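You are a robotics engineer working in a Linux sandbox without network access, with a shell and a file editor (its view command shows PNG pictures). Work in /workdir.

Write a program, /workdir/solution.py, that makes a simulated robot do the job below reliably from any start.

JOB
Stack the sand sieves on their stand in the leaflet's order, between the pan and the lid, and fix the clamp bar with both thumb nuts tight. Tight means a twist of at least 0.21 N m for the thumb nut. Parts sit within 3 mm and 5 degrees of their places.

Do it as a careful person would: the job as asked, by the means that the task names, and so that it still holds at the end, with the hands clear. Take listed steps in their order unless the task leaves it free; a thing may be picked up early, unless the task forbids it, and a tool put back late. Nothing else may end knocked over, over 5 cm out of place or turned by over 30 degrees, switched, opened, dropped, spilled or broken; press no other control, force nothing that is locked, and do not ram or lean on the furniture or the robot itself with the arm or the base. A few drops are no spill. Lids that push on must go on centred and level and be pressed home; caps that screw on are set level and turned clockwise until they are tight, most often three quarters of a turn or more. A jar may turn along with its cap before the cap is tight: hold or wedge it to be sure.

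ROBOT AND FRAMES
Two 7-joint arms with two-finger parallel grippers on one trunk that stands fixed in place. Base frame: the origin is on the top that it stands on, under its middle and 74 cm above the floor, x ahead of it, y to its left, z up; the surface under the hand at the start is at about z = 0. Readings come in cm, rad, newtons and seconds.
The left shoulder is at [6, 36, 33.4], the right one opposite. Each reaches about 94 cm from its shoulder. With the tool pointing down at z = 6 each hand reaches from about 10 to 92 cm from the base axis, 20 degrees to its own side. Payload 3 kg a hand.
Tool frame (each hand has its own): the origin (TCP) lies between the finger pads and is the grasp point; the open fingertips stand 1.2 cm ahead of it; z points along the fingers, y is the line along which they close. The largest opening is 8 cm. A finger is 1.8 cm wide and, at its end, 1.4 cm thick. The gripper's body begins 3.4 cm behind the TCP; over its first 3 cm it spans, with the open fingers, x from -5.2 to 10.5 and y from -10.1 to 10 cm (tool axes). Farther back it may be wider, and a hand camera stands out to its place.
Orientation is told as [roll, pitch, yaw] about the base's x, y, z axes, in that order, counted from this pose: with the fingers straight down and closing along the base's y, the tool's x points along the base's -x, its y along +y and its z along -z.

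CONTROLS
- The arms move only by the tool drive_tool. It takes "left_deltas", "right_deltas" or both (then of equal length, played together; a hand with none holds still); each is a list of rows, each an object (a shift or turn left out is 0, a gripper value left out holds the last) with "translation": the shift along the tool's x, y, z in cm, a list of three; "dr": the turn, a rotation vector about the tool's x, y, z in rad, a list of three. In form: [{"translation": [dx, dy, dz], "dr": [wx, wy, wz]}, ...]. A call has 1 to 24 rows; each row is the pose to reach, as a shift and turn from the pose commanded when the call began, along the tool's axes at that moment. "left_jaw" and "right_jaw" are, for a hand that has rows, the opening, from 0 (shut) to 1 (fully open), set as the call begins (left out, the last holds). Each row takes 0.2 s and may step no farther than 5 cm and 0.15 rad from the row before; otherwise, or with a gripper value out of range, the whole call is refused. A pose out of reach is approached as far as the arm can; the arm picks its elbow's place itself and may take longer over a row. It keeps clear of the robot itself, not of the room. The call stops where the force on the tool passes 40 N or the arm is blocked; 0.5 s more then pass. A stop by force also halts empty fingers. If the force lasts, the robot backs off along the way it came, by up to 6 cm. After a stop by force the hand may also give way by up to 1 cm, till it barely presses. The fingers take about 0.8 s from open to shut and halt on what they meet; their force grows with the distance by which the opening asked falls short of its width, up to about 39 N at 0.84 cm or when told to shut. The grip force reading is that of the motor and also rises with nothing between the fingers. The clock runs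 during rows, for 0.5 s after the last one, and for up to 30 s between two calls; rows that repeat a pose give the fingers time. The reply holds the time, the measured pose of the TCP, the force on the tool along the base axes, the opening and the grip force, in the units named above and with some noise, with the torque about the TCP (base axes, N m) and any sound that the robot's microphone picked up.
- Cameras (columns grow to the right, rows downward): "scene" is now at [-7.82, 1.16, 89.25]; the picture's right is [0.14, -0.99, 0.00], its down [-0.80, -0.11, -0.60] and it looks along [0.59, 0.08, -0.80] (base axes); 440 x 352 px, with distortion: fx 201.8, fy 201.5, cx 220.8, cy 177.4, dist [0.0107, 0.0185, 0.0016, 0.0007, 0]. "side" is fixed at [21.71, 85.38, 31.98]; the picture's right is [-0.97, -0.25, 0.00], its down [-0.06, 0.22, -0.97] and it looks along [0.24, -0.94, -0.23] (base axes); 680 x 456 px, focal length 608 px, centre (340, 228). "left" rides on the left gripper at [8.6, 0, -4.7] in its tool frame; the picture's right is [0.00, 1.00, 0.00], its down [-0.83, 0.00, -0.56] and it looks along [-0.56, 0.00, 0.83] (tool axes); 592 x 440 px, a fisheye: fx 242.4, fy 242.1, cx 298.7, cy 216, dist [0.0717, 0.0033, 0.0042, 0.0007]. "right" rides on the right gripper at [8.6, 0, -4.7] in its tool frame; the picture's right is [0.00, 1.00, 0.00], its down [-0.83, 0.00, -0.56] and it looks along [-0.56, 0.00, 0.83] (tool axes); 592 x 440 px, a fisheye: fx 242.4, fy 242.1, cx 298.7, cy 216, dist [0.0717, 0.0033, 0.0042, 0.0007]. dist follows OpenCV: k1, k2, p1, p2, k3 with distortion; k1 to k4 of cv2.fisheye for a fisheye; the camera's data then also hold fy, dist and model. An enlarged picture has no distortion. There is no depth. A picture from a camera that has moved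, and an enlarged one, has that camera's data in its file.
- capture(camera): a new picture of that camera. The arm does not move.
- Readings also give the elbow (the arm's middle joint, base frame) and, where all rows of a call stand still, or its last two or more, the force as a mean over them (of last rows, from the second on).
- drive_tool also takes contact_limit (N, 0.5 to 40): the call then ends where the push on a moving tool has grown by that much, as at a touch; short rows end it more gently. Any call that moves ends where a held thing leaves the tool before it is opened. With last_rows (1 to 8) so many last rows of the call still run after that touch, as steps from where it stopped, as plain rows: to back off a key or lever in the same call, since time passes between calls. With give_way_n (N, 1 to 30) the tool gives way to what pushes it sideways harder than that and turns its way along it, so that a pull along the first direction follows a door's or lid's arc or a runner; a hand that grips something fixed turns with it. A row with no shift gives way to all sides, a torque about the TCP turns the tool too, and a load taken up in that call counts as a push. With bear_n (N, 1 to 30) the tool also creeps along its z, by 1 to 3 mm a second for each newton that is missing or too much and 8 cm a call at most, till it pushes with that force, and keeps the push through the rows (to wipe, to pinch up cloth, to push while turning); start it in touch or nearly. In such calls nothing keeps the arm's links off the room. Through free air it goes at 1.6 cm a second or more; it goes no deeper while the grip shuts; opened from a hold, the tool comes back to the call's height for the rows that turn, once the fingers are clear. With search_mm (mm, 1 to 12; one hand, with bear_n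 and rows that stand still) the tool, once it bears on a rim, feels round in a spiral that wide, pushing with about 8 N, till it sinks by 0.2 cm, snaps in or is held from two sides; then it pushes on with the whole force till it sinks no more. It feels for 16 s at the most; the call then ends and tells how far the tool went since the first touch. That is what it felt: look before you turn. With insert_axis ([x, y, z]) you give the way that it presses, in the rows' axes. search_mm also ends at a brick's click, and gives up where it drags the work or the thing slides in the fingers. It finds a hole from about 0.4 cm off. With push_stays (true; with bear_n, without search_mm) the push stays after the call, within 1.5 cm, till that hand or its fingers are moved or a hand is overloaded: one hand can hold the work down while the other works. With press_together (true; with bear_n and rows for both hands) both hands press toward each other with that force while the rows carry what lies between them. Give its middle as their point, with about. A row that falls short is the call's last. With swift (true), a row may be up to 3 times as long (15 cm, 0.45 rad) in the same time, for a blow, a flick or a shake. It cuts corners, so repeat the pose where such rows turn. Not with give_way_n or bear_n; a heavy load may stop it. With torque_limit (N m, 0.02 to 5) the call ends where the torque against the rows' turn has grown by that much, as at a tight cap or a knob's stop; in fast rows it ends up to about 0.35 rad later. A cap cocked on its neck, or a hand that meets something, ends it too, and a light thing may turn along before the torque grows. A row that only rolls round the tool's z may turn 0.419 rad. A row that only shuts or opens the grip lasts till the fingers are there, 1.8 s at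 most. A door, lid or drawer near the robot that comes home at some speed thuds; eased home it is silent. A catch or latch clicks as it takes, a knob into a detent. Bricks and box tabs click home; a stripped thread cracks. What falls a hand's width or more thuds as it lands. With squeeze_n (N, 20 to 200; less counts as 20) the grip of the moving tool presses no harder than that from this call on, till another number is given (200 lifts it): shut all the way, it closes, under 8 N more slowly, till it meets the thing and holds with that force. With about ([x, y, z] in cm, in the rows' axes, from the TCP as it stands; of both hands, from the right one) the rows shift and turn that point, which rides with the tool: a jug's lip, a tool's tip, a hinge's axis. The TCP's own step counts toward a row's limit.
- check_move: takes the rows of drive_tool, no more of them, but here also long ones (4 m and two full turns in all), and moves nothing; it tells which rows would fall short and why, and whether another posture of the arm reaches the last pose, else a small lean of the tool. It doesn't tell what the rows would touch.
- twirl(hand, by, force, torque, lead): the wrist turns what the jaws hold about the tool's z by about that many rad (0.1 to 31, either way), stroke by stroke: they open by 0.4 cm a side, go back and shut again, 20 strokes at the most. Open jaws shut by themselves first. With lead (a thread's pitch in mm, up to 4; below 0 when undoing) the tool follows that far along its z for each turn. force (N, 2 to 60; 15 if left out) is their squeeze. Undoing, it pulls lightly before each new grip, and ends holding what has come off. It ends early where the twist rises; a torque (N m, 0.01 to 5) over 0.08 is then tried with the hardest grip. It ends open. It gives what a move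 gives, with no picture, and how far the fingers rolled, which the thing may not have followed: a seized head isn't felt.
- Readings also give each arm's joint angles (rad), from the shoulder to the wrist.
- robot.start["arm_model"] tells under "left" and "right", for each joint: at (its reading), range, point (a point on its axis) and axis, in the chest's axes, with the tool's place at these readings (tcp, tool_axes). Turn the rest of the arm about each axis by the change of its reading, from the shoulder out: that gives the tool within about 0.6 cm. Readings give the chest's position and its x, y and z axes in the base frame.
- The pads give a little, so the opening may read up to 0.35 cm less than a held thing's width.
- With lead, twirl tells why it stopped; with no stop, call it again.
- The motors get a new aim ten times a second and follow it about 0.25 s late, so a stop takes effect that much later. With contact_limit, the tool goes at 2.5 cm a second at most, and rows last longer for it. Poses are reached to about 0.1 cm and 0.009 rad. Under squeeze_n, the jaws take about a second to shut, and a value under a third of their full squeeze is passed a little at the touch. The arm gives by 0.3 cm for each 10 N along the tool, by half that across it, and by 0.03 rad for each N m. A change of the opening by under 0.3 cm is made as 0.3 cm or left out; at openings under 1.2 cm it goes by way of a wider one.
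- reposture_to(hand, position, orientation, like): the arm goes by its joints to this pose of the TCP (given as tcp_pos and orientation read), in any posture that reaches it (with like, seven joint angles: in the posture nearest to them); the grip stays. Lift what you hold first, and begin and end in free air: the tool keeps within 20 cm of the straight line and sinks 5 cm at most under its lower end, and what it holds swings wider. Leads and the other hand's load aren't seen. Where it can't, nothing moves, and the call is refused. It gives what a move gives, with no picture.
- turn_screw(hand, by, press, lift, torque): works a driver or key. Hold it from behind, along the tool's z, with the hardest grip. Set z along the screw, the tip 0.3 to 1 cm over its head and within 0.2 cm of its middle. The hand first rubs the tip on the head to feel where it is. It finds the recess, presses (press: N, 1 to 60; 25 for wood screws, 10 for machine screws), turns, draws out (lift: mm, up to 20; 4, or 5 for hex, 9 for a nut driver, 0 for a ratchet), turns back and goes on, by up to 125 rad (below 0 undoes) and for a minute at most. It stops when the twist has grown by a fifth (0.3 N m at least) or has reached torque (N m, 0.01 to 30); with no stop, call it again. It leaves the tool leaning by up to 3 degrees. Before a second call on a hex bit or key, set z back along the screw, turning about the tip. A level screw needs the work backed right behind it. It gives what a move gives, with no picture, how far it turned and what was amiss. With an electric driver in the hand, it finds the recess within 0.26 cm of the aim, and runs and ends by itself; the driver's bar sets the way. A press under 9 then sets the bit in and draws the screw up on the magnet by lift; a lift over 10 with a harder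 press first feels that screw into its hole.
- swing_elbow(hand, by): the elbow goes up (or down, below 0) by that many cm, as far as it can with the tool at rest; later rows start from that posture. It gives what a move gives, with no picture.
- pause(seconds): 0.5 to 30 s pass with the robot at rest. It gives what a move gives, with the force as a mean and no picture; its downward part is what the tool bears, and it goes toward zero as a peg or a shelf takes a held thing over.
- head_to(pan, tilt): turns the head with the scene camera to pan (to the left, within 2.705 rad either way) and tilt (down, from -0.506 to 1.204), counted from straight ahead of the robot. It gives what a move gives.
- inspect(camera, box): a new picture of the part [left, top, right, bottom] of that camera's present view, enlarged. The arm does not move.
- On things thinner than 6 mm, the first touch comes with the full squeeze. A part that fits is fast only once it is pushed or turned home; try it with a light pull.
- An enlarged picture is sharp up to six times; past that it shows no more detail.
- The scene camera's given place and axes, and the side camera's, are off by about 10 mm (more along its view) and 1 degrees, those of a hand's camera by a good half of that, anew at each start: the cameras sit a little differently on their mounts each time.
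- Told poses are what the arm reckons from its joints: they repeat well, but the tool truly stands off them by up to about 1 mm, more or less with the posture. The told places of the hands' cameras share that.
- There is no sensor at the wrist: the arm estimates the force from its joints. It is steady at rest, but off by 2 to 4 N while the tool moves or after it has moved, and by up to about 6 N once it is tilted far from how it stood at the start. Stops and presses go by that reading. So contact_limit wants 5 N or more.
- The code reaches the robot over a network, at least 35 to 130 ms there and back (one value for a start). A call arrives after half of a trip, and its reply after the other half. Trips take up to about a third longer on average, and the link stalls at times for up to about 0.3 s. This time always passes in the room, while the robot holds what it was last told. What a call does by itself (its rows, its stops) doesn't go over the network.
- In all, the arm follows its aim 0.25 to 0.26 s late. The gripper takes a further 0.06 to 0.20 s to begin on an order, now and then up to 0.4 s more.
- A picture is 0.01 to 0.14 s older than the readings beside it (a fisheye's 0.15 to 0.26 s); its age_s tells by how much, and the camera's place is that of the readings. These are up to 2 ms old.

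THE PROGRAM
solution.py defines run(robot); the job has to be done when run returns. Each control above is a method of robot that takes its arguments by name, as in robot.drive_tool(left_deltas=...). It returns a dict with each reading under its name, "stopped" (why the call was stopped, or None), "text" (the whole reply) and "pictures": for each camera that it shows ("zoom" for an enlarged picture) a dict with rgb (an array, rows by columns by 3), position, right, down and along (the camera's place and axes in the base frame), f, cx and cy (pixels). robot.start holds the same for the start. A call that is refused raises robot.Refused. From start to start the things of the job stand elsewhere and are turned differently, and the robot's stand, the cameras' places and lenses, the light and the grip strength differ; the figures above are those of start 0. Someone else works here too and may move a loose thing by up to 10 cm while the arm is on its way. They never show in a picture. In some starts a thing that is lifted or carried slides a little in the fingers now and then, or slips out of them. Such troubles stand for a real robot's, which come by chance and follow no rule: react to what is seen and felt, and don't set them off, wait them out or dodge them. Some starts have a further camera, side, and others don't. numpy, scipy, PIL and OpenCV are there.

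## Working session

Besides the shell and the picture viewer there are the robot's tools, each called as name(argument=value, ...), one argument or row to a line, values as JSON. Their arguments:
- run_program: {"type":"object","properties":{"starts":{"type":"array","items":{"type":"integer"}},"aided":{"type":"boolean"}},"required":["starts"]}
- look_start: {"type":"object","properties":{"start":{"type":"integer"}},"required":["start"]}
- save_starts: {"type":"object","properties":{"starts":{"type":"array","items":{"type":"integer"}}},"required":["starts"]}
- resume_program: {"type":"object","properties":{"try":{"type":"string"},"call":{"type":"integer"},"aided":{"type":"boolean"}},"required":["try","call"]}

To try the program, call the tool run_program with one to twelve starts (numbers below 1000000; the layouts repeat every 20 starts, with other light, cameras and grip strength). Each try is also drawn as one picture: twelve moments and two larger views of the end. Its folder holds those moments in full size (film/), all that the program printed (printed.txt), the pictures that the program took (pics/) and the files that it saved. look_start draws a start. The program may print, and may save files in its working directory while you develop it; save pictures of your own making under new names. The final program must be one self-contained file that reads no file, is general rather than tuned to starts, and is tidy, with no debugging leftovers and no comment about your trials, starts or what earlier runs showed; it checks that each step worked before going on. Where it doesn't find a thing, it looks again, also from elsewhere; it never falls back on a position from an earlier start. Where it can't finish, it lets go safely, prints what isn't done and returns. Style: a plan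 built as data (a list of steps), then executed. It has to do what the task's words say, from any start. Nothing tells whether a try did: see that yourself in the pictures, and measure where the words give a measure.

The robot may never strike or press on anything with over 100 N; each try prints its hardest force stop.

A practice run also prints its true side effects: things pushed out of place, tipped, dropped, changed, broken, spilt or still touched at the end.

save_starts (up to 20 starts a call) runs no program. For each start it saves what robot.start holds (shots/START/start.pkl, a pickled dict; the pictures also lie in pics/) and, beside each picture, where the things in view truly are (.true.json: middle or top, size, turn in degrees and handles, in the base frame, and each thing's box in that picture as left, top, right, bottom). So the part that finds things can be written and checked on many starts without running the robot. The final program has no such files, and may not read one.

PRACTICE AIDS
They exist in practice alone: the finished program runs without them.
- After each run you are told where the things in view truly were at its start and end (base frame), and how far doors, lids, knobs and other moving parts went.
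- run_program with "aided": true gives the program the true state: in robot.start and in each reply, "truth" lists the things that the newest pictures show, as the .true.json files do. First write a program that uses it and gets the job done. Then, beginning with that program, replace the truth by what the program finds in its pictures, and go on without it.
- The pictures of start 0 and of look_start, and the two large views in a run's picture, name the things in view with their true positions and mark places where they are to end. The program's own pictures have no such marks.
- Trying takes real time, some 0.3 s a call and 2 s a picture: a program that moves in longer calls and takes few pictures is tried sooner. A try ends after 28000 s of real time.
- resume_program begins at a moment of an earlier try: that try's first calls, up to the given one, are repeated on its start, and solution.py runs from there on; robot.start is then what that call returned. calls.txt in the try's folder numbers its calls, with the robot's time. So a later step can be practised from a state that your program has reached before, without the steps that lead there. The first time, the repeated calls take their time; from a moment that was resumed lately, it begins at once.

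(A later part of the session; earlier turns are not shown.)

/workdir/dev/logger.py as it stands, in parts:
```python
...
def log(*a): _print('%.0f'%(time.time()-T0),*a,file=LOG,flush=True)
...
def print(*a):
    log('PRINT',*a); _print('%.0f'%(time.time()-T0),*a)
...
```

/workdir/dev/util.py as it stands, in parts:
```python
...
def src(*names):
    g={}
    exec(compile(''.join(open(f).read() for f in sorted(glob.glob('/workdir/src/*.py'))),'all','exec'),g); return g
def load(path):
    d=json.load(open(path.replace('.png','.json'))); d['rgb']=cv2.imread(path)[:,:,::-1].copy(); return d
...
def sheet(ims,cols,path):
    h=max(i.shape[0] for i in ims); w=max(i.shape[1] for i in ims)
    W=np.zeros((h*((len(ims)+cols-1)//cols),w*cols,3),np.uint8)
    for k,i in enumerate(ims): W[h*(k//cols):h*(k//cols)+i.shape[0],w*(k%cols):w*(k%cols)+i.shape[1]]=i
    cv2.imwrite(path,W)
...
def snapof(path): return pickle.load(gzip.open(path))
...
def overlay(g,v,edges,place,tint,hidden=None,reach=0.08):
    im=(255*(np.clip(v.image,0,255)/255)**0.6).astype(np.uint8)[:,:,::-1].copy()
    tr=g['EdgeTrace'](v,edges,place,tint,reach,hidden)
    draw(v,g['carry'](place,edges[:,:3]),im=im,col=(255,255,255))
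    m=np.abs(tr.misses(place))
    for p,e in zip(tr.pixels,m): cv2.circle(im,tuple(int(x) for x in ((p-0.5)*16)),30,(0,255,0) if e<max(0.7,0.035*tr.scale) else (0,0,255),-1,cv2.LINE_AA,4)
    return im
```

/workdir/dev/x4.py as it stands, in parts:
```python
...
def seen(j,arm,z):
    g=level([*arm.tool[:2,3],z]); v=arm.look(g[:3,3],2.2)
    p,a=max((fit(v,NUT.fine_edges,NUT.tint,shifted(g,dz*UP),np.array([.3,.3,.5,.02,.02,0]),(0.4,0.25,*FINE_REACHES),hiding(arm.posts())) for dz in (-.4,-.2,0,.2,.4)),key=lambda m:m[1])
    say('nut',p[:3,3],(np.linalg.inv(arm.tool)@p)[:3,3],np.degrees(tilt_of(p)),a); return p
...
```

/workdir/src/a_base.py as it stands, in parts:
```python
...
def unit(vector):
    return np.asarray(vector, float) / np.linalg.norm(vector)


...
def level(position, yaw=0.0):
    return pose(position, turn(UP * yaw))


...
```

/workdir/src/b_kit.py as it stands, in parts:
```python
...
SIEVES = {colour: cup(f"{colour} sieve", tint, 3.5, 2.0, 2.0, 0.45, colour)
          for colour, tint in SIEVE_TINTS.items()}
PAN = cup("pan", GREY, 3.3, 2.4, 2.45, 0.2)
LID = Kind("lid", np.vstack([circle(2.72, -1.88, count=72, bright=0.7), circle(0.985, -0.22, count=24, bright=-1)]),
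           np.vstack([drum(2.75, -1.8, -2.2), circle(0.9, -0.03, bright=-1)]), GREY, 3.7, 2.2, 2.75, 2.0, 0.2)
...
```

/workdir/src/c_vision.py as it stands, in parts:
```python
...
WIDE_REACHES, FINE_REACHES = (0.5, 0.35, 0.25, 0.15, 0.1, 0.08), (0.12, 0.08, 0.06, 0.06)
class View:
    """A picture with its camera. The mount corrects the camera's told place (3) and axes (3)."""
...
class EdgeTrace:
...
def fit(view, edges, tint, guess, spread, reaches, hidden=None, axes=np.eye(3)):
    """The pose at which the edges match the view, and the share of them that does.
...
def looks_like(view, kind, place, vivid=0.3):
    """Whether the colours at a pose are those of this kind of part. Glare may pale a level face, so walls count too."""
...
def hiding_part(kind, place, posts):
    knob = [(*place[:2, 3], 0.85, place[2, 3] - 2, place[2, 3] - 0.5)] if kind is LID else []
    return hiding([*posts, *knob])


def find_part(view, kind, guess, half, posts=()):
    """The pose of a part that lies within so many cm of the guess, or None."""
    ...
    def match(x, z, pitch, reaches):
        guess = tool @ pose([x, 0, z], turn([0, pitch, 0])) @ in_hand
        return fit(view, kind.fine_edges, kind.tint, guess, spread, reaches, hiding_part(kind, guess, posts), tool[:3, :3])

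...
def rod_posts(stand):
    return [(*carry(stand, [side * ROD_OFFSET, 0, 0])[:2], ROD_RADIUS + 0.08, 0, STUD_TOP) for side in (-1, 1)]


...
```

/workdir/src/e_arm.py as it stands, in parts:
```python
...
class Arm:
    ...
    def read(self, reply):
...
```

```bash
cd /workdir; grep -E "PRINT" -B7 runs/031_start13/log.txt | cut -c1-260 | sed -n '1,9p;37,45p'; echo; grep -E "PRINT" -B9 runs/031_start1/log.txt | cut -c1-300 | sed -n '1,11p;34,55p'; echo;  grep -E "PRINT" -B4 runs/031_start7/log.txt | cut -c1-260
```

```text
386 211 pause {'seconds': 0.5} ->  []
387 212 inspect {'camera': 'left', 'box': [214, 143, 378, 283]} ->  
387 213 check_move {'left_deltas': ([-0.08, -0.06, 7.37], [0.0, 0.0, 0.0], 3)} ->  ['every row is in reach']
388 214 drive_tool {'left_deltas': ([-0.08, -0.06, 0.0], [0.0, 0.0, 0.0], 1)} -> t266.4 p[38.08, 30.55, 10.45] o[-0.002, -0.003, 0.916] q[-1.06 -0.41  1.49  2.88  0.98  0.49  0.42] F[-0.3, -0.2, 0.3] T[0.21, 0.13, 0.15] w7.29 g0.2 []
390 215 drive_tool {'left_deltas': ([0.0, 0.0, 7.37], [0.0, 0.0, 0.0], 3), 'contact_limit': 10} -> t269.9 p[38.12, 30.57, 3.08] o[-0.002, -0.003, 0.916] q[-1.76 -0.47  2.26  2.76  1.4   0.36  0.09] F[0.9, 1.1, 1.4] T[0.21, 0.14, 0.25] w7.29 g0.0 []
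391 216 pause {'seconds': 0.5} ->  []
392 217 inspect {'camera': 'left', 'box': [176, 275, 414, 403]} ->  
392 PRINT Trouble in 'stack the leaflet's sieve no. 3': the yellow sieve is not between the fingers
--
810 495 pause {'seconds': 0.5} ->  []
811 496 inspect {'camera': 'right', 'box': [219, 191, 399, 328]} ->  
811 497 check_move {'right_deltas': ([-0.02, -0.01, 2.89], [0.0, 0.0, 0.0], 1)} ->  ['every row is in reach']
812 498 drive_tool {'right_deltas': ([-0.02, -0.01, 0.0], [0.0, 0.0, 0.0], 1)} -> t578.7 p[22.76, -35.8, 6.36] o[-0.002, -0.002, -2.791] q[-0.5   0.12  0.78  2.94  2.54 -0.14  0.53] F[-0.1, -1.7, -0.7] T[0.39, 0.17, -0.19] w3.75 g0.1 []
813 499 drive_tool {'right_deltas': ([0.0, 0.0, 2.89], [0.0, 0.0, 0.0], 1), 'contact_limit': 10} -> t580.4 p[22.73, -35.79, 3.47] o[-0.002, -0.002, -2.791] q[ 0.38  0.21 -0.03  2.94  2.45  0.01  0.7 ] F[-1.5, -1.0, -0.5] T[0.28, 0.05, 0.04] w3.75 g0.1 []
814 500 pause {'seconds': 0.5} ->  []
815 501 inspect {'camera': 'right', 'box': [218, 256, 403, 371]} ->  
815 PRINT Trouble in 'put on the lid': the lid is not between the fingers
--

222 117 drive_tool {'right_deltas': ([0.03, 0.01, 0.28], [0.001, -0.005, -0.0], 1), 'contact_limit': 10} -> t148.6 p[24.25, -8.68, 5.73] o[0.0, -0.037, 1.529] q[ 0.61  0.13  0.28  2.93 -0.27  0.06 -0.38] F[0.4, 0.7, 1.2] T[-0.12, 0.13, 0.04] w5.28 g19.2 []
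224 118 drive_tool {'right_deltas': ([0.03, -0.01, 0.25], [-0.001, 0.004, 0.0], 1), 'contact_limit': 10} -> t149.3 p[24.25, -8.68, 5.42] o[0.0, -0.035, 1.531] q[ 0.64  0.15  0.25  2.93 -0.29  0.05 -0.36] F[0.2, 1.0, 1.0] T[-0.16, 0.14, 0.02] w5.28 g19.1 []
224 SAY   homed [-0.01  0.02  0.79]
226 119 drive_tool {'right_deltas': ([0.04, -0.01, 1.19], [0.0, 0.0, 0.0], 6), 'contact_limit': 7} -> t151.0 p[24.29, -8.71, 4.77] o[0.0, -0.035, 1.531] q[ 0.7   0.18  0.17  2.92 -0.33  0.02 -0.33] F[0.0, 0.6, 0.9] T[-0.1, 0.25, 0.0] w5.28 g19.7 ["stopped in row 5 (right hand): the force on the tool
226 SAY   touch [ 0.03 -0.01  0.14] [0.  0.6 0.9]
227 120 drive_tool {'right_deltas': ([0, 0, 0], [0], 4), 'right_jaw': 0.84} -> t152.6 p[24.29, -8.72, 4.77] o[0.0, -0.035, 1.531] q[ 0.71  0.18  0.17  2.92 -0.33  0.02 -0.33] F[0.8, 0.7, 1.2] T[-0.08, 0.24, -0.01] w6.68 g0.0 []
230 121 drive_tool {'right_deltas': ([-0.17, 0.0, -5.0], [0.0, 0.0, 0.0], 2), 'contact_limit': 10} -> t155.1 p[24.31, -8.71, 9.75] o[0.0, -0.035, 1.531] q[ 0.49 -0.07  0.55  2.96  0.25  0.22 -0.73] F[0.6, 1.6, -0.1] T[-0.12, 0.12, -0.16] w6.68 g0.0 []
231 122 pause {'seconds': 0.5} ->  []
232 123 inspect {'camera': 'right', 'box': [240, 172, 378, 287]} ->  
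232 PRINT Trouble in 'set the pan on the stand': the pan is not seen where it was set down
--
700 401 drive_tool {'right_deltas': ([-0.05, 0.01, -4.96], [0.001, -0.0, 0.004], 2)} -> t522.7 p[24.27, -8.73, 23.98] o[0.002, -0.001, 0.529] q[ 0.43 -0.66  0.6   2.85  0.46  0.9   0.11] F[1.5, 0.6, -0.3] T[-0.14, 0.26, 0.0] w6.73 g0.2 []
701 402 reposture_to {'hand': 'right', 'position': [37.0, -28.0, 28.0], 'orientation': [0.0, 0.0, 0.0], 'like': [-0.06, -0.71, 0.33, 2.83, 0.25, 1.01, 0.05]} -> t524.2 p[37.01, -28.0, 28.04] o[0.004, -0.002, 0.002] q[-0.06 -0.71  0.32  2.83  0.25  1.    0.05] F[-0.2, 1.5, 1.5] T[-0.09, 0.15, -0.08] 
702 403 pause {'seconds': 0.5} ->  []
703 404 capture {'camera': 'right'} ->  
704 405 inspect {'camera': 'right', 'box': [123, 0, 190, 65]} ->  
708 406 inspect {'camera': 'right', 'box': [152, 130, 285, 173]} ->  
711 407 reposture_to {'hand': 'right', 'position': [45.36, -43.09, 18.04], 'orientation': [-0.4, -0.0, 0.75], 'like': [0.16, -0.22, -0.41, 2.82, -1.04, 0.34, -0.05]} -> t531.4 p[45.35, -43.11, 18.06] o[-0.394, -0.004, 0.749] q[ 0.14 -0.22 -0.39  2.82 -1.02  0.34 -0.06] F[1.4, 0.5, 2.3] T[0.03, 0.36,
713 408 reposture_to {'hand': 'right', 'position': [25.55, -47.16, 7.7], 'orientation': [0.0, 0.0, 1.75], 'like': [0.38, 0.25, -1.14, 2.81, -2.32, -0.32, -0.15]} -> t533.9 p[25.53, -47.16, 7.66] o[-0.003, 0.002, 1.747] q[ 0.38  0.25 -1.15  2.82 -2.3  -0.32 -0.17] F[1.8, 1.1, 1.2] T[-0.1, 0.29, 0.06]
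714 409 drive_tool {'right_deltas': ([-2.43, 2.92, 1.4], [0.0, 0.0, 0.0], 2)} -> t535.2 p[24.45, -46.51, 7.21] o[-0.003, 0.002, 1.745] q[ 0.31  0.21 -1.08  2.85 -2.33 -0.27 -0.16] F[0.4, 1.9, 0.1] T[-0.13, 0.09, 0.03] w6.73 g0.0 ['stops so far: 1', "stopped in row 2 (right hand): the arm was blocked
714 PRINT Trouble in 'put on the lid': the right hand stopped at [ 24.4 -46.5   7.2]: stopped in row 2 (right hand): the arm was blocked (arm near the robot's body); the commanded pose is now the measured one
--
738 426 reposture_to {'hand': 'right', 'position': [44.8, -42.1, 16.73], 'orientation': [-0.4, -0.02, 0.77], 'like': [0.36, -0.21, -0.61, 2.82, -1.19, 0.33, 0.08]} -> t555.3 p[44.81, -42.08, 16.71] o[-0.4, -0.017, 0.771] q[ 0.36 -0.21 -0.61  2.82 -1.19  0.33  0.08] F[1.1, 0.9, 1.9] T[0.02, 0.26, 0.0
739 427 reposture_to {'hand': 'right', 'position': [25.57, -47.12, 7.7], 'orientation': [0.0, 0.0, 1.75], 'like': [0.38, 0.26, -1.14, 2.81, -2.32, -0.32, -0.15]} -> t557.6 p[25.52, -47.08, 7.71] o[0.0, -0.002, 1.745] q[ 0.41  0.26 -1.17  2.82 -2.29 -0.33 -0.18] F[1.6, 1.8, 1.3] T[-0.04, 0.23, 0.02] 
740 428 drive_tool {'right_deltas': ([-2.42, 2.93, 1.4], [0.0, 0.0, 0.0], 2)} -> t559.0 p[22.25, -45.27, 6.31] o[0.0, 0.002, 1.745] q[ 0.1   0.15 -0.92  2.92 -2.35 -0.17 -0.2 ] F[1.8, 0.5, 1.3] T[0.2, 0.32, 0.11] w6.73 g0.1 ['stops so far: 1']
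741 429 drive_tool {'right_deltas': ([0, 0, 0], [0], 1), 'right_jaw': 0.48} -> t560.2 p[22.25, -45.28, 6.31] o[0.0, 0.002, 1.745] q[ 0.1   0.15 -0.92  2.92 -2.35 -0.17 -0.2 ] F[1.8, 0.3, 1.0] T[0.23, 0.33, 0.1] w3.85 g0.1 ['stops so far: 1']
741 430 pause {'seconds': 0.5} ->  ['stops so far: 1']
743 431 inspect {'camera': 'right', 'box': [217, 195, 401, 331]} ->  
743 432 check_move {'right_deltas': ([-0.25, 0.06, 2.91], [0.0, 0.0, -0.0], 1)} ->  ['every row is in reach']
743 433 drive_tool {'right_deltas': ([-0.25, 0.06, 0.0], [0.0, 0.0, -0.0], 1)} -> t562.2 p[22.18, -44.97, 6.33] o[0.0, 0.002, 1.745] q[ 0.11  0.15 -0.92  2.93 -2.35 -0.17 -0.19] F[0.8, 0.1, 0.7] T[0.16, 0.12, 0.1] w3.85 g0.0 ['stops so far: 1']
744 434 drive_tool {'right_deltas': ([-0.0, 0.0, 2.91], [0.0, 0.0, 0.0], 1), 'contact_limit': 10} -> t562.9 p[22.19, -44.98, 6.33] o[0.0, 0.002, 1.745] q[ 0.11  0.15 -0.92  2.93 -2.35 -0.17 -0.19] F[0.7, 0.0, 0.8] T[0.2, 0.1, 0.09] w3.85 g0.1 ['stops so far: 2', "stopped in row 1 (right hand): the a
744 PRINT Trouble in 'put on the lid': the right hand stopped at [ 22.2 -45.    6.3]: stopped in row 1 (right hand): the arm was blocked (arm near the robot's body); the commanded pose is now the measured one
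--

192 107 drive_tool {'right_deltas': ([0, 0, 0], [0], 4), 'right_jaw': 0.84} -> t130.8 p[27.04, 10.25, 4.38] o[0.0, -0.005, 1.325] q[ 0.58  0.52  0.49  2.31 -0.61  0.42  0.25] F[2.9, 0.8, -0.3] T[0.0, 0.33, -0.18] w6.73 g0.0 []
194 108 drive_tool {'right_deltas': ([-0.02, 0.0, -5.0], [0.0, 0.0, 0.0], 2), 'contact_limit': 10} -> t133.3 p[27.09, 10.2, 9.39] o[0.0, -0.007, 1.325] q[ 0.48  0.39  0.61  2.35 -0.47  0.5   0.15] F[1.6, -0.3, -0.3] T[0.07, 0.16, -0.04] w6.73 g0.0 []
194 109 pause {'seconds': 0.5} ->  []
196 110 inspect {'camera': 'right', 'box': [218, 187, 369, 307]} ->  
196 PRINT Trouble in 'set the pan on the stand': the pan is not seen where it was set down
--
579 346 inspect {'camera': 'right', 'box': [218, 189, 367, 308]} ->  
579 SAY   after lid [ 0.01  0.08 -0.07] 0.4
579 SNAP 12 call 346
579 STEP 12 lay the clamp bar over the studs
579 PRINT Trouble in 'lay the clamp bar over the studs': no hand can take the clamp bar from where it lies to its place
--
599 359 capture {'camera': 'right'} ->  
603 360 inspect {'camera': 'right', 'box': [285, 132, 423, 193]} ->  
605 361 inspect {'camera': 'right', 'box': [309, 120, 357, 167]} ->  
606 362 inspect {'camera': 'right', 'box': [377, 131, 420, 175]} ->  
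606 PRINT Trouble in 'lay the clamp bar over the studs': no hand can take the clamp bar from where it lies to its place
--
1450 SNAP 17 call 554
1450 STEP 17 take the hands clear
1452 555 reposture_to {'hand': 'left', 'position': [36.0, 46.0, 50.0], 'orientation': [0.0, 0.0, -0.0], 'like': [-0.22, -0.75, -0.07, 2.31, -0.05, 1.58, -0.27]} -> t1007.0 p[35.95, 46.03, 50.0] o[-0.005, 0.0, 0.002] q[-0.21 -0.75 -0.07  2.31 -0.05  1.58 -0.26]
1452 SNAP 18 call 555
1452 PRINT done 555
```

```bash
cd /workdir; for s in 7 9 13 1 4 5; do echo == $s; grep -E 'SAY' runs/031_start$s/log.txt | grep -v homed | cut -c1-100 | sed 's/SAY *//' | awk '{$1="";printf "%s |",$0} END{print ""}' ; done; ls runs/031_start13/pics | head -3; cat dev/mont.py
```

```text
== 7
 cal [0.56 0.03 0.57] [ 0.33 0.45 -0.21] [26.99 10.23 0. ] [ 0.01 0. 0.01 0.05 -0.04 | cal [ 0.33 -0.31 0.5 ] [0.33 0.02 0.08] [27.03 10.22 0. ] [ 0.01 0. 0.02 -0.03 0.0 | sight [ 0.01 -0.02 -0.16] 0.2 [-0.02 -0.02] 0.75 | touch [0.02 0.01 0.09] [2.8 0.7 0.5] | after pan [0.04 0.06 0.18] 0.7 | after pan [0.04 0.06 0.18] 0.7 | sight [-0.03 0.02 -0.42] 0.3 [0.01 0.13] 0.57 | touch [ 0.05 -0.02 0.07] [-1.4 -0.8 0.7] | after blue sieve [0.05 0.06 0.12] 0.2 | sight [ 0.03 0.04 -0.44] 0.0 [0.06 0.06] 0.84 | touch [0.06 0.02 0.11] [-0.9 -0.5 2.2] | after green sieve [0.05 0.11 0.11] 0.3 | sight [-0.04 0.01 -0.43] 0.3 [0.05 0.08] 0.85 | touch [0.02 0.06 0.07] [-1.7 -0.9 0.4] | after yellow sieve [0.07 0.13 0.1 ] 0.3 | sight [-0.06 0.02 -0.42] 0.1 [0.08 0.12] 0.92 | touch [ 0.03 -0.01 0.06] [-1.1 -1. 0.8] | after purple sieve [0.08 0.1 0.12] 0.1 | sight [ 0. 0.02 -0.39] 0.3 [0.06 0.1 ] 0.90 | touch [0.03 0. 0.06] [-0.9 -1. 2.1] | after red sieve [0.05 0.06 0.12] 0.2 | sight [-0.17 -0. -0.04] 0.3 [0.03 0.1 ] 0.72 | touch [-0.04 0.01 -0.04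] [ 1.2 -0.3 2.9] | after lid [ 0.01 0.08 -0.07] 0.4 | touch [0.02 0.01 0.04] [ 3.2 -2.8 1.7] | after clamp bar [ 0.06 -0.06 0.13] 0.7 | touch [-0.02 -0.01 0. ] [1.8 0.1 0.4] | nut [ 0.01 -0.02 0.75] [0.05 0.03 0.07] 0.1 | twirl False 0.75 0.35 | nut [-0. -0.03 0.45] [ 0.06 0.01 -0.08] 0.2 | twirl False 0.45 0.35 | nut [-0.01 -0.03 0.14] [-0.02 0.01 -0.09] 0.3 | twirl True 0.14 0.35 | nut [-0.03 -0.12 0.06] [ 0.08 -0. 0.04] 0.2 | touch [-0.04 0.03 -0.07] [ 2. -1.1 1.2] | nut [ 0. -0.01 0.79] [ 0.01 -0.01 -0.05] 0.2 | twirl False 0.79 0.35 | nut [-0. 0.02 0.45] [0.04 0.02 0.08] 0.2 | twirl False 0.45 0.35 | nut [-0.02 0.02 0.16] [-0.05 0. -0.05] 0.1 | twirl True 0.16 0.35 | nut [-0. 0.01 0.07] [ 0.05 -0.02 0.07] 0.2 | nut [-0.11 0.12 0.11] [ 0.16 -0.07 4.35] 0.6 | nut [-0.08 0.09 0.04] [-0.04 -0.01 0.1 ] 0.3 | twirl True 0.04 0.35 | nut [-0.1 0.04 0.03] [-0.01 0.03 0.01] 0.2 |
== 9
 cal [ 0.54 -0.19 1.07] [-0.04 0.32 -0.1 ] [37.8 -9.64 0. ] [ 0.01 0.02 -0. 0.03 -0 | cal [ 0.28 -0.65 0.01] [ 0.47 -0.12 -0.16] [37.79 -9.67 0. ] [-0.01 -0. -0.02 0.03 | sight [-0.03 0.02 -0.24] 0.2 [ 0.01 -0.04] 0.81 | touch [-0.08 0. 0.08] [1.2 1. 0.6] | after pan [-0.08 -0.05 0.09] 0.3 | sight [-0. -0.01 -0.46] 0.2 [-0.1 0.11] 0.57 | touch [-0.01 -0.14 0.1 ] [ 0.3 0.7 -0.1] | after blue sieve [-0.08 -0.03 0.11] 0.1 | sight [ 0.06 -0.01 -0.42] 0.0 [-0.1 -0.06] 0.95 | touch [-0.04 0.06 0.07] [ 0.9 1.5 -0.9] | after green sieve [-0.08 0.05 0.1 ] 0.1 | sight [ 0.04 -0.02 -0.47] 0.2 [-0.09 0.04] 0.86 | touch [ 0.04 -0.05 0.05] [1.5 0.5 1. ] | after yellow sieve [ 0. -0.02 0.08] 0.1 | sight [ 0. 0.02 -0.47] 0.3 [0.01 0. ] 0.91 | touch [-0.02 -0.04 0.07] [-0.3 0.4 1.8] | after purple sieve [-0.03 -0.02 0.13] 0.3 | sight [-0.06 0. -0.41] 0.4 [-0.02 -0.04] 0.90 | touch [ 0.06 -0.02 0.07] [1.4 3.4 6.3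] | after red sieve [0.03 0. 0.11] 0.2 | sight [-0.07 0. -0.24] 0.4 [0.05 0.04] 0.90 | touch [-0.01 0.03 -0.07] [-0.2 1.1 1.5] | after lid [-0.1 -0.2 -0.02] 2.6 | touch [-0.01 0.01 -0. ] [0.2 0.2 1.5] | after clamp bar [-0. -0.11 0.05] 2.3 | touch [-0.01 0. -0.08] [0. 1. 0.6] | nut [-0.01 -0.05 0.76] [-0.03 -0.01 -0.08] 0.2 | twirl False 0.76 0.35 | nut [-0.02 -0.04 0.43] [ 0.02 -0.02 -0.11] 0.1 | twirl False 0.43 0.35 | nut [-0. -0.01 0.15] [ 0.02 -0.02 0.09] 0.2 | twirl True 0.15 0.35 | nut [ 0.01 -0.02 0.05] [-0.03 0.03 0.04] 0.2 | touch [-0. 0. -0.08] [0. 0.2 0.7] | nut [-0.04 0. 0.74] [ 0.01 0.01 -0.04] 0.2 | twirl False 0.74 0.35 | nut [-0.07 0.02 0.42] [ 0.03 0. -0.17] 0.2 | twirl False 0.42 0.35 | nut [-0.1 0.03 0.13] [-0.02 -0.02 -0.1 ] 0.2 | twirl True 0.13 0.35 | nut [-0.12 0.04 0.02] [-0.09 -0.01 0.03] 0.2 | nut [-0. -0.01 0.11] [0.05 0.02 4.3 ] 0.2 | nut [-0.02 0.02 0.03] [-0.07 0.01 0.15] 0.2 | twirl True 0.03 0.35 | nut [-0.05 0.02 0.05] [0.01 0.02 0. ] 0.2 |
== 13
 cal [0.05 0.21 1.45] [0.25 0.44 0.21] [24.99 -7.3 0. ] [ 0.01 -0.02 0.01 0. 0. 0 | cal [-0.47 -0.02 -0.38] [-0.5 -0.25 -0.59] [25.01 -7.24 -0. ] [-0.01 0.01 0.02 0.03 | sight [-0.17 -0.04 -0.11] 0.9 [-0. 0.01] 0.82 | touch [0.03 0.01 0.07] [-1.9 -1. 1.8] | after pan [ 0.02 -0.01 0.13] 0.5 | sight [-0.01 -0.01 -0.46] 0.2 [0.03 0.1 ] 0.42 | touch [ 0.06 -0.07 0.06] [1.6 1.8 1.8] | after blue sieve [ 0.07 -0.01 0.11] 0.1 | sight [-0.02 0.01 -0.44] 0.4 [ 0.08 -0.06] 0.89 | touch [ 0.02 -0.15 0.04] [-0.5 1.6 2.2] | after green sieve [-0.04 0.09 0.07] 0.2 | sight [-0.03 -0.02 -0.44] 0.0 [-0.01 0.1 ] 0.83 | touch [ 0.02 -0.03 0.05] [-0.3 1.4 1.2] | after yellow sieve [-0. 0. 0.09] 0.2 | sight [-0.03 0.02 -0.47] 0.1 [0.02 0. ] 0.85 | touch [ 0.02 -0.04 0.01] [-0.1 2.3 8.4] | after purple sieve [ 0.02 -0.03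 0.05] 0.2 | sight [ 0.03 -0.02 -0.5 ] 0.1 [ 0.03 -0.02] 0.82 | touch [ 0.08 -0.05 -0. ] [-0.1 3.7 4.6] | after red sieve [ 0.14 -0.03 0.07] 0.2 |
== 1
 cal [-0.1 0.03 -0.49] [-0.62 0.61 0.15] [24.2 -8.74 -0. ] [-0.01 0. -0.04 0. 0 | cal [-0.49 0.08 -0.42] [ 0.02 -0.32 -0.04] [24.27 -8.79 -0. ] [-0. -0.01 0.02 0.02 | sight [ 0.08 -0.01 0.17] 1.9 [-0.01 0.02] 0.75 | touch [ 0.03 -0.01 0.14] [0. 0.6 0.9] | after pan [0.05 0.03 0.16] 1.3 | after pan [0.05 0.03 0.16] 1.3 | sight [ 0.02 0.01 -0.5 ] 0.4 [0.04 0.01] 0.62 | touch [ 0.03 -0.03 0.06] [-1.8 -0.5 1.7] | after blue sieve [-0.08 0.01 0.09] 0.2 | sight [ 0.12 0.03 -0.49] 0.3 [-0.03 0.02] 0.90 | touch [ 0.09 -0.04 0.04] [-1.2 -0.4 1.5] | after green sieve [-0.04 -0.01 0.09] 0.2 | sight [-0.05 0.01 -0.43] 0.4 [-0.07 -0.05] 0.90 | touch [ 0.05 -0.05 0.04] [-1.4 0.2 1.4] | after yellow sieve [-0.1 0.01 0.06] 0.1 | sight [-0.05 0.02 -0.51] 0.1 [-0.04 0.06] 0.80 | touch [-0.01 0.03 0.09] [0.1 0.2 2.2] | after purple sieve [-0.08 0.01 0.15] 0.2 | sight [-0.01 0.07 -0.49] 0.2 [-0.07 0.09] 0.79 | touch [0. 0.04 0.08] [-0.6 1.7 1.3] | after red sieve [-0.02 0.06 0.15] 0.2 |
== 4
 cal [-0.25 0.44 0.26] [ 0.18 -0.22 0.45] [35.54 -6.79 0. ] [-0.01 -0.01 -0.02 0.02 -0 | cal [ 0.6 0.04 -0.43] [ 0.52 -0.31 -0.55] [35.49 -6.8 -0. ] [ 0.01 -0.01 -0.03 0.02 | sight [ 0. 0.1 -0.19] 0.6 [0.05 0.06] 0.75 | touch [0.07 0.05 0.73] [-0.2 -0.6 -1. ] | search [-0.04 -0.07 0.05] [-0.5 -1.4 -0.4] | after pan [-0.04 -0.09 0.07] 0.2 | sight [-0.06 -0.01 -0.41] 0.3 [-0.01 -0.07] 0.65 | touch [-0.02 -0.01 0.06] [-0.4 -0.4 0.8] | after blue sieve [-0. -0.01 0.07] 0.0 | sight [ 0. -0.02 -0.37] 0.1 [-0.01 -0.03] 0.91 | touch [0.08 0.03 0.05] [-0.6 -0.8 2. ] | after green sieve [0.1 0.03 0.09] 0.2 | sight [-0.02 -0.03 -0.48] 0.0 [0.08 0.03] 0.88 | touch [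 0. -0.01 0.03] [-0.8 -0.1 0.7] | after yellow sieve [0.09 0.01 0.07] 0.1 | sight [-0.02 0.05 -0.5 ] 0.6 [ 0.08 -0. ] 0.83 | touch [-0.01 0.02 0.03] [ 0.1 -1.2 0.8] | after purple sieve [0.01 0.07 0.09] 0.4 | sight [ 0.01 0.01 -0.46] 0.2 [0.02 0.06] 0.87 | touch [0.05 0. 0.06] [-1.1 0.4 1.2] | after red sieve [0. 0.01 0.05] 0.1 | sight [-0.08 0.06 0.04] 0.5 [0. 0.06] 0.84 | touch [ 0.07 0.02 -0.1 ] [ 0.5 -0.9 -0.4] | after lid [-0.08 -0.22 0. ] 2.3 | touch [ 0. -0.01 0.04] [-0.6 -1.3 -0.5] | after clamp bar [-0.02 0.03 0.04] 2.3 | touch [ 0.01 0.05 -0.02] [-0.4 -0.8 0.2] | nut [0.04 0.03 0.75] [0.01 0.04 0.06] 0.3 | twirl False 0.75 0.35 | nut [0.06 0.03 0.43] [ 0.09 -0.08 -0.09] 0.3 | twirl False 0.43 0.35 | nut [0.06 0.03 0.16] [ 0.09 -0.11 -0.07] 0.3 | twirl True 0.16 0.35 | nut [-0.03 -0.03 0.01] [0.05 0.07 0.11] 0.2 | touch [-0.03 -0.01 -0.07] [ 0.5 -1. -0.4] | nut [-0.02 0.01 0.75] [0.08 0.03 0.03] 0.3 | twirl False 0.75 0.35 | nut [-0.01 0.05 0.47] [ 0.04 0.04 -0.1 ] 0.3 | twirl False 0.47 0.35 | nut [-0.02 0.07 0.15] [ 0.06 0.06 -0.04] 0.2 | twirl True 0.15 0.35 | nut [-0.05 0.01 0.02] [-0.03 0.06 -0.05] 0.2 | nut [-0.07 0. 0.05] [-0.03 0.04 4.39] 0.1 | nut [-0.04 0.02 0.03] [-0.08 0.03 -0. ] 0.2 | twirl True 0.03 0.35 | nut [-0.03 0. 0.06] [ 0.01 0. -0.01] 0.3 |
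== 5
 cal [-0.09 -0.08 0.24] [-0.38 -0.4 -0.04] [31.15 -5.01 0. ] [-0. -0.02 0.02 0.01 -0 | cal [0.04 0.14 0.62] [ 0.39 -0.56 0.43] [31.09 -5.08 0. ] [-0. 0. 0. 0.04 0.0 | sight [ 0.04 0.02 -0.25] 0.3 [-0.03 -0. ] 0.77 | touch [ 0.03 -0.12 0.11] [-1.3 -0.8 0.2] | after pan [ 0.03 -0.08 0.16] 0.2 | sight [ 0.11 -0.02 -0.41] 0.1 [0.12 0.05] 0.52 | touch [-0. 0.06 0.04] [-0.8 0.6 0.3] | after blue sieve [0.06 0.06 0.07] 0.2 | sight [-0.02 -0.01 -0.35] 0.5 [0.04 0.04] 0.88 | touch [ 0.01 -0.01 0.03] [ 2.4 -2.3 -0.6] | after green sieve [-0.02 -0. 0.06] 0.3 | sight [-0.02 0.01 -0.43] 0.1 [-0.01 0.03] 0.90 | touch [-0.08 -0.02 0.04] [-0.2 -0.1 -0.3] | after yellow sieve [-0.08 0.06 0.08] 0.1 | sight [-0.04 -0.01 -0.42] 0.1 [-0.04 0.1 ] 0.84 | touch [ 0.03 -0.06 0.07] [-0.5 -0.7 -0.4] | after purple sieve [ 0.01 -0. 0.15] 0.1 | sight [-0.12 -0.04 -0.41] 0.2 [-0.04 -0. ] 0.89 | touch [ 0.01 -0.04 -0.02] [ 1.7 -1.9 2. ] | after red sieve [ 0.06 -0.03 0.07] 0.2 | sight [0.03 0.02 0.26] 1.1 [0.01 0. ] 0.74 | touch [ 0.06 -0.04 -0.08] [ 0.2 -0.7 0.5] | after lid [-0. -0.23 -0.05] 2.8 | touch [-0.01 0.02 2.23] [ 0.9 -0.7 1.3] | search [-0.02 0.24 -0.02] [-0.6 -1. 1.4] | after clamp bar [-0.03 0.21 0.1 ] 0.3 | touch [-0. -0.02 0.02] [ 0.7 -0.9 1. ] | nut [0. 0.02 0.77] [-0.06 -0. -0.03] 0.3 | twirl False 0.77 0.35 | nut [ 0.08 -0.03 0.41] [-0.03 0.07 0. ] 0.3 | twirl False 0.41 0.35 | nut [ 0.1 -0.02 0.09] [ 0. 0.07 -0.04] 0.3 | twirl True 0.09 0.35 | nut [0.03 0.02 0.04] [ 0.05 0.02 -0.04] 0.4 | touch [-0. -0.01 -0.03] [-0.8 -0.3 0.7] | nut [0. 0.05 0.73] [-0.03 0.03 -0.02] 0.4 | twirl False 0.73 0.35 | nut [-0.02 0.04 0.45] [ 0.02 0.02 -0.12] 0.3 | twirl False 0.45 0.35 | nut [-0.05 0.05 0.14] [ 0. 0.03 -0.04] 0.3 | twirl True 0.14 0.35 | nut [-0.11 -0.01 0.07] [ 0.08 0.03 -0.05] 0.1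 | nut [-0.03 0.06 0.04] [0.08 0.01 4.38] 0.2 | nut [0.01 0.04 0. ] [-0.04 0.04 0.06] 0.3 | twirl False 0.00 0.35 | nut [-0.02 0.04 0.05] [-0.01 -0.03 0.06] 0.2 | twirl True 0.05 0.28 | nut [0. 0.05 0.06] [ 0. -0.02 -0.05] 0.2 |
000_left.json
000_left.png
000_right.json
import sys
from PIL import Image
out=sys.argv[1]; cols=int(sys.argv[2]); fs=sys.argv[3:]
ims=[]
for f in fs:
    r=f.endswith('@'); im=Image.open(f.rstrip('@')).convert('RGB')
    ims.append(im.rotate(180) if r else im)
w=max(i.width for i in ims); h=max(i.height for i in ims)
W=Image.new('RGB',(w*cols,h*((len(ims)+cols-1)//cols)))
for i,im in enumerate(ims): W.paste(im,(w*(i%cols),h*(i//cols)))
W.save(out)
```

```bash
cd /workdir; cat > dev/fails.py <<'EOF'
import sys,re,glob,os,subprocess
out=[]
for run in sys.argv[2:]:
    L=open(run+'/log.txt').read().split('\n')
    pics=sorted(p for p in glob.glob(run+'/pics/*.png') if not os.path.basename(p).startswith('000_'))
    pics.sort(key=lambda p:int(os.path.basename(p).split('_')[0]))
    k=-1; seen=set()
    for l in L:
        if re.match(r'\d+ \d+ (inspect|capture) ',l) and 'REFUSED' not in l: k+=1
        if 'PRINT' in l and re.search(sys.argv[1],l) and l.split(' ',1)[1] not in seen:
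            seen.add(l.split(' ',1)[1]); out.append(pics[k]); print(pics[k],l)
subprocess.run(['python3','/workdir/dev/mont.py','/workdir/view/m.png','3',*out])
EOF
python3 dev/fails.py 'not between|not seen' runs/031_start{13,1,7,4}
```

```text
runs/031_start13/pics/251_zoom.png 392 PRINT Trouble in 'stack the leaflet's sieve no. 3': the yellow sieve is not between the fingers
runs/031_start13/pics/551_zoom.png 815 PRINT Trouble in 'put on the lid': the lid is not between the fingers
runs/031_start1/pics/146_zoom.png 232 PRINT Trouble in 'set the pan on the stand': the pan is not seen where it was set down
runs/031_start1/pics/271_zoom.png 416 PRINT Trouble in 'stack the leaflet's sieve no. 3': the yellow sieve is not between the fingers
runs/031_start7/pics/129_zoom.png 196 PRINT Trouble in 'set the pan on the stand': the pan is not seen where it was set down
runs/031_start4/pics/262_zoom.png 389 PRINT Trouble in 'stack the leaflet's sieve no. 3': the yellow sieve is not between the fingers
```

View /workdir/view/m.png

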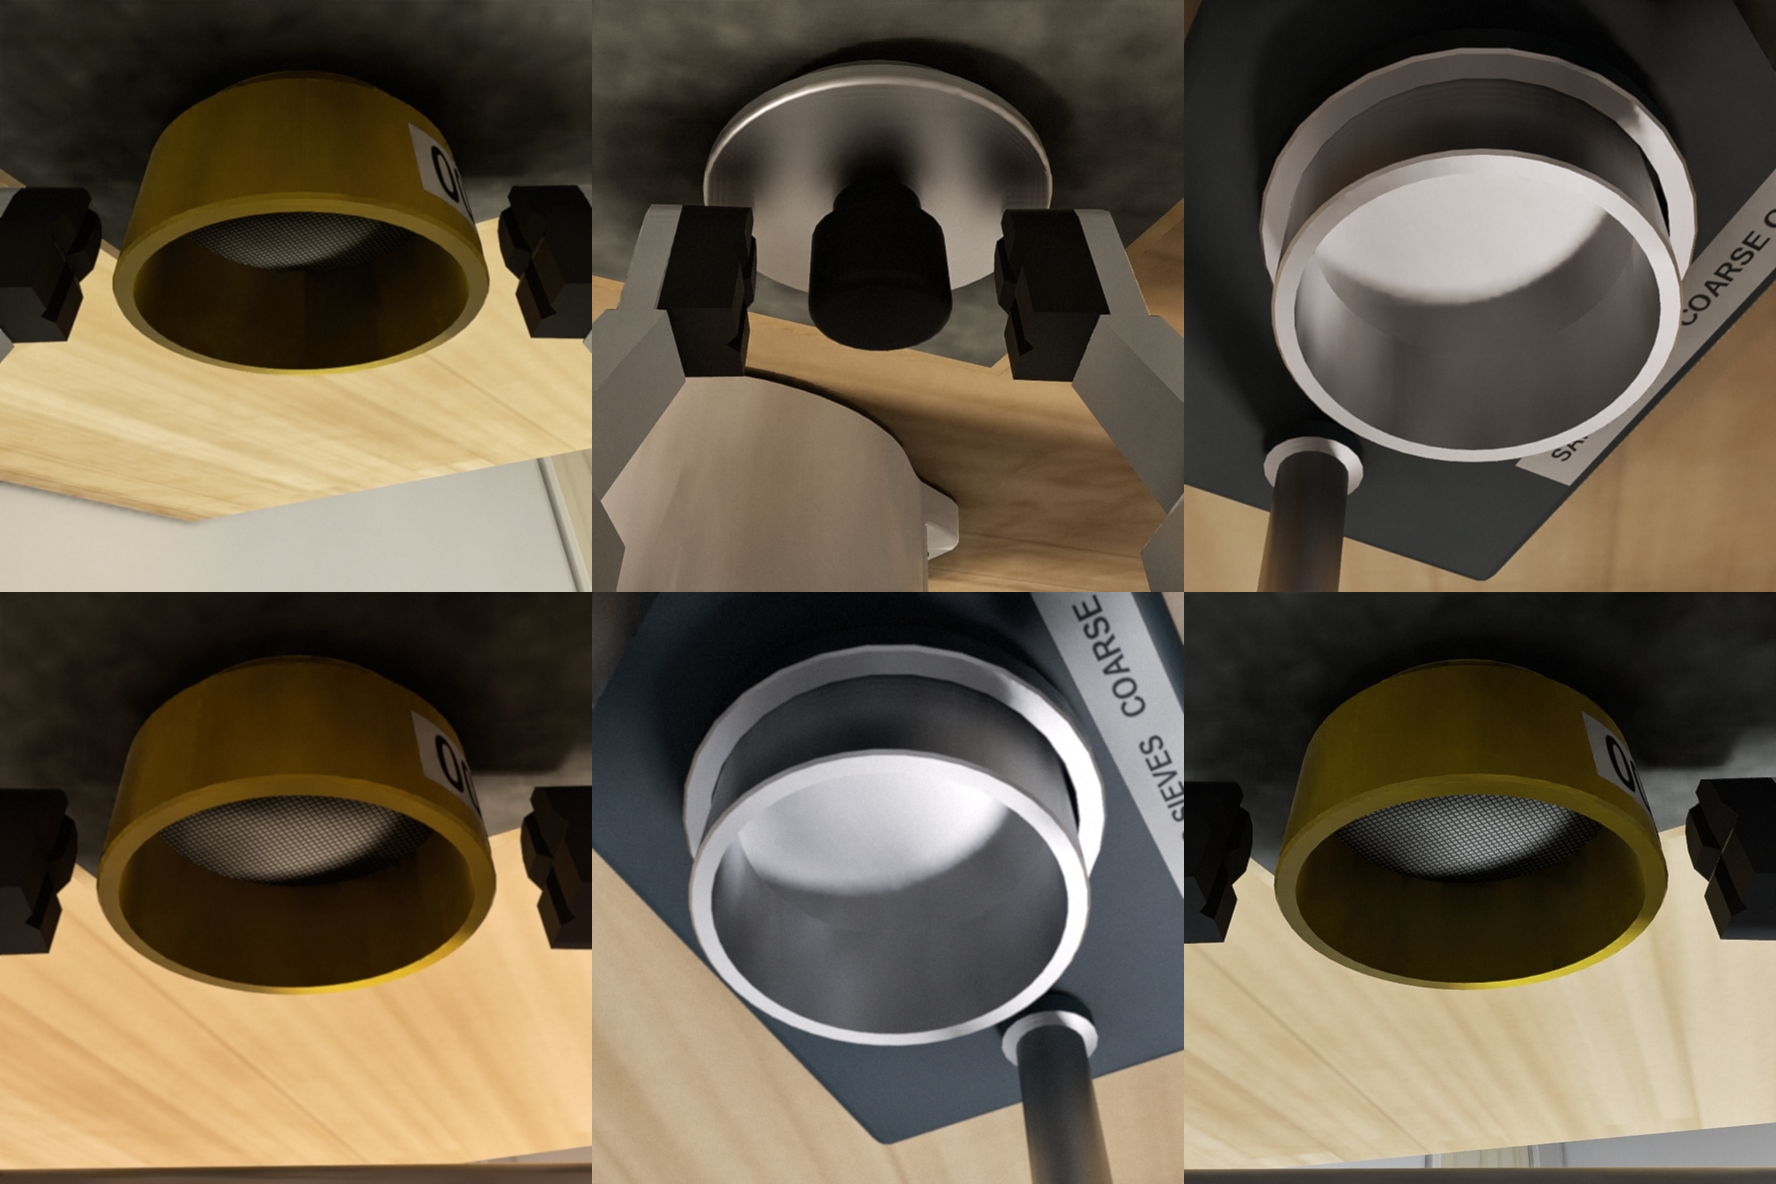

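```bash
cd /workdir/dev; cat > t_case.py <<'EOF'
from util import *
g=src(); globals().update(g)
cases=[('031_start13',251,0,SIEVES['yellow'],(38.1,30.6,3.5),7.3),('031_start13',551,1,LID,(22.7,-35.8,3.7),3.8),('031_start1',146,1,PAN,(24.2,-8.8,4.5),6.7),
('031_start1',271,0,SIEVES['yellow'],(34.3,25.9,3.5),7.3),('031_start7',129,1,PAN,(27,10.2,4.5),6.7),('031_start4',262,0,SIEVES['yellow'],(37.4,31,3.5),7.3)]
ims=[]
for run,n,arm,kind,c,w in cases:
    d=snapof(f'/workdir/runs/{run}/snap_5.pkl.gz'); mount=d['arms'][arm][0]
    v=View(load(f'/workdir/runs/{run}/pics/{n:03d}_zoom.png'),mount)
    guess=level(c)
    posts=rod_posts(d['room'][1])
    if kind is not PAN:
        y=v.told[:3,0]*[1,1,0]; y=unit(y)
        posts+=[(*(np.array(c)+s*(w/2+0.9)*y)[:2],1.2,c[2]-kind.grip_depth-1.2,c[2]+4) for s in(-1,1)]
    spread=np.array([0.5,0.5,0.5,0.04,0.04,0])
    p,a=fit(v,kind.edges,kind.tint,guess,spread,WIDE_REACHES,hiding_part(kind,guess,posts))
    p2,a2=fit(v,kind.fine_edges,kind.tint,guess,spread,WIDE_REACHES,hiding_part(kind,guess,posts))
    r=find_part(v,kind,guess,0.8,posts)
    print(run,kind.name,'coarse',(p-guess)[:3,3],'%.2f'%a,looks_like(v,kind,p),'fine',(p2-guess)[:3,3],'%.2f'%a2,looks_like(v,kind,p2),'=>',None if r is None else (r-guess)[:3,3])
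    ims.append(overlay(g,v,kind.edges,p,kind.tint,hiding_part(kind,guess,posts)))
sheet(ims,3,'/workdir/view/m.png')
EOF
python3 t_case.py
```

```text
031_start13 yellow sieve coarse [-0.4  -0.6   0.37] 0.43 True fine [ 0.04 -0.02  0.02] 0.95 True => None
031_start13 lid coarse [0.08 0.01 0.08] 0.67 False fine [ 0.02 -0.01 -0.09] 0.76 False => None
031_start1 pan coarse [0.14 0.05 0.  ] 0.75 False fine [0.11 0.01 0.09] 0.72 False => None
031_start1 yellow sieve coarse [-0.06 -0.01  0.09] 0.58 True fine [-0.06  0.02  0.08] 0.91 True => [-0.05  0.02  0.08]
031_start7 pan coarse [0.09 0.06 0.06] 0.81 False fine [0.07 0.04 0.08] 0.81 False => None
031_start4 yellow sieve coarse [-0.02  0.02  0.02] 0.62 True fine [-0.03  0.01  0.03] 0.92 True => [-0.03  0.02  0.03]
```

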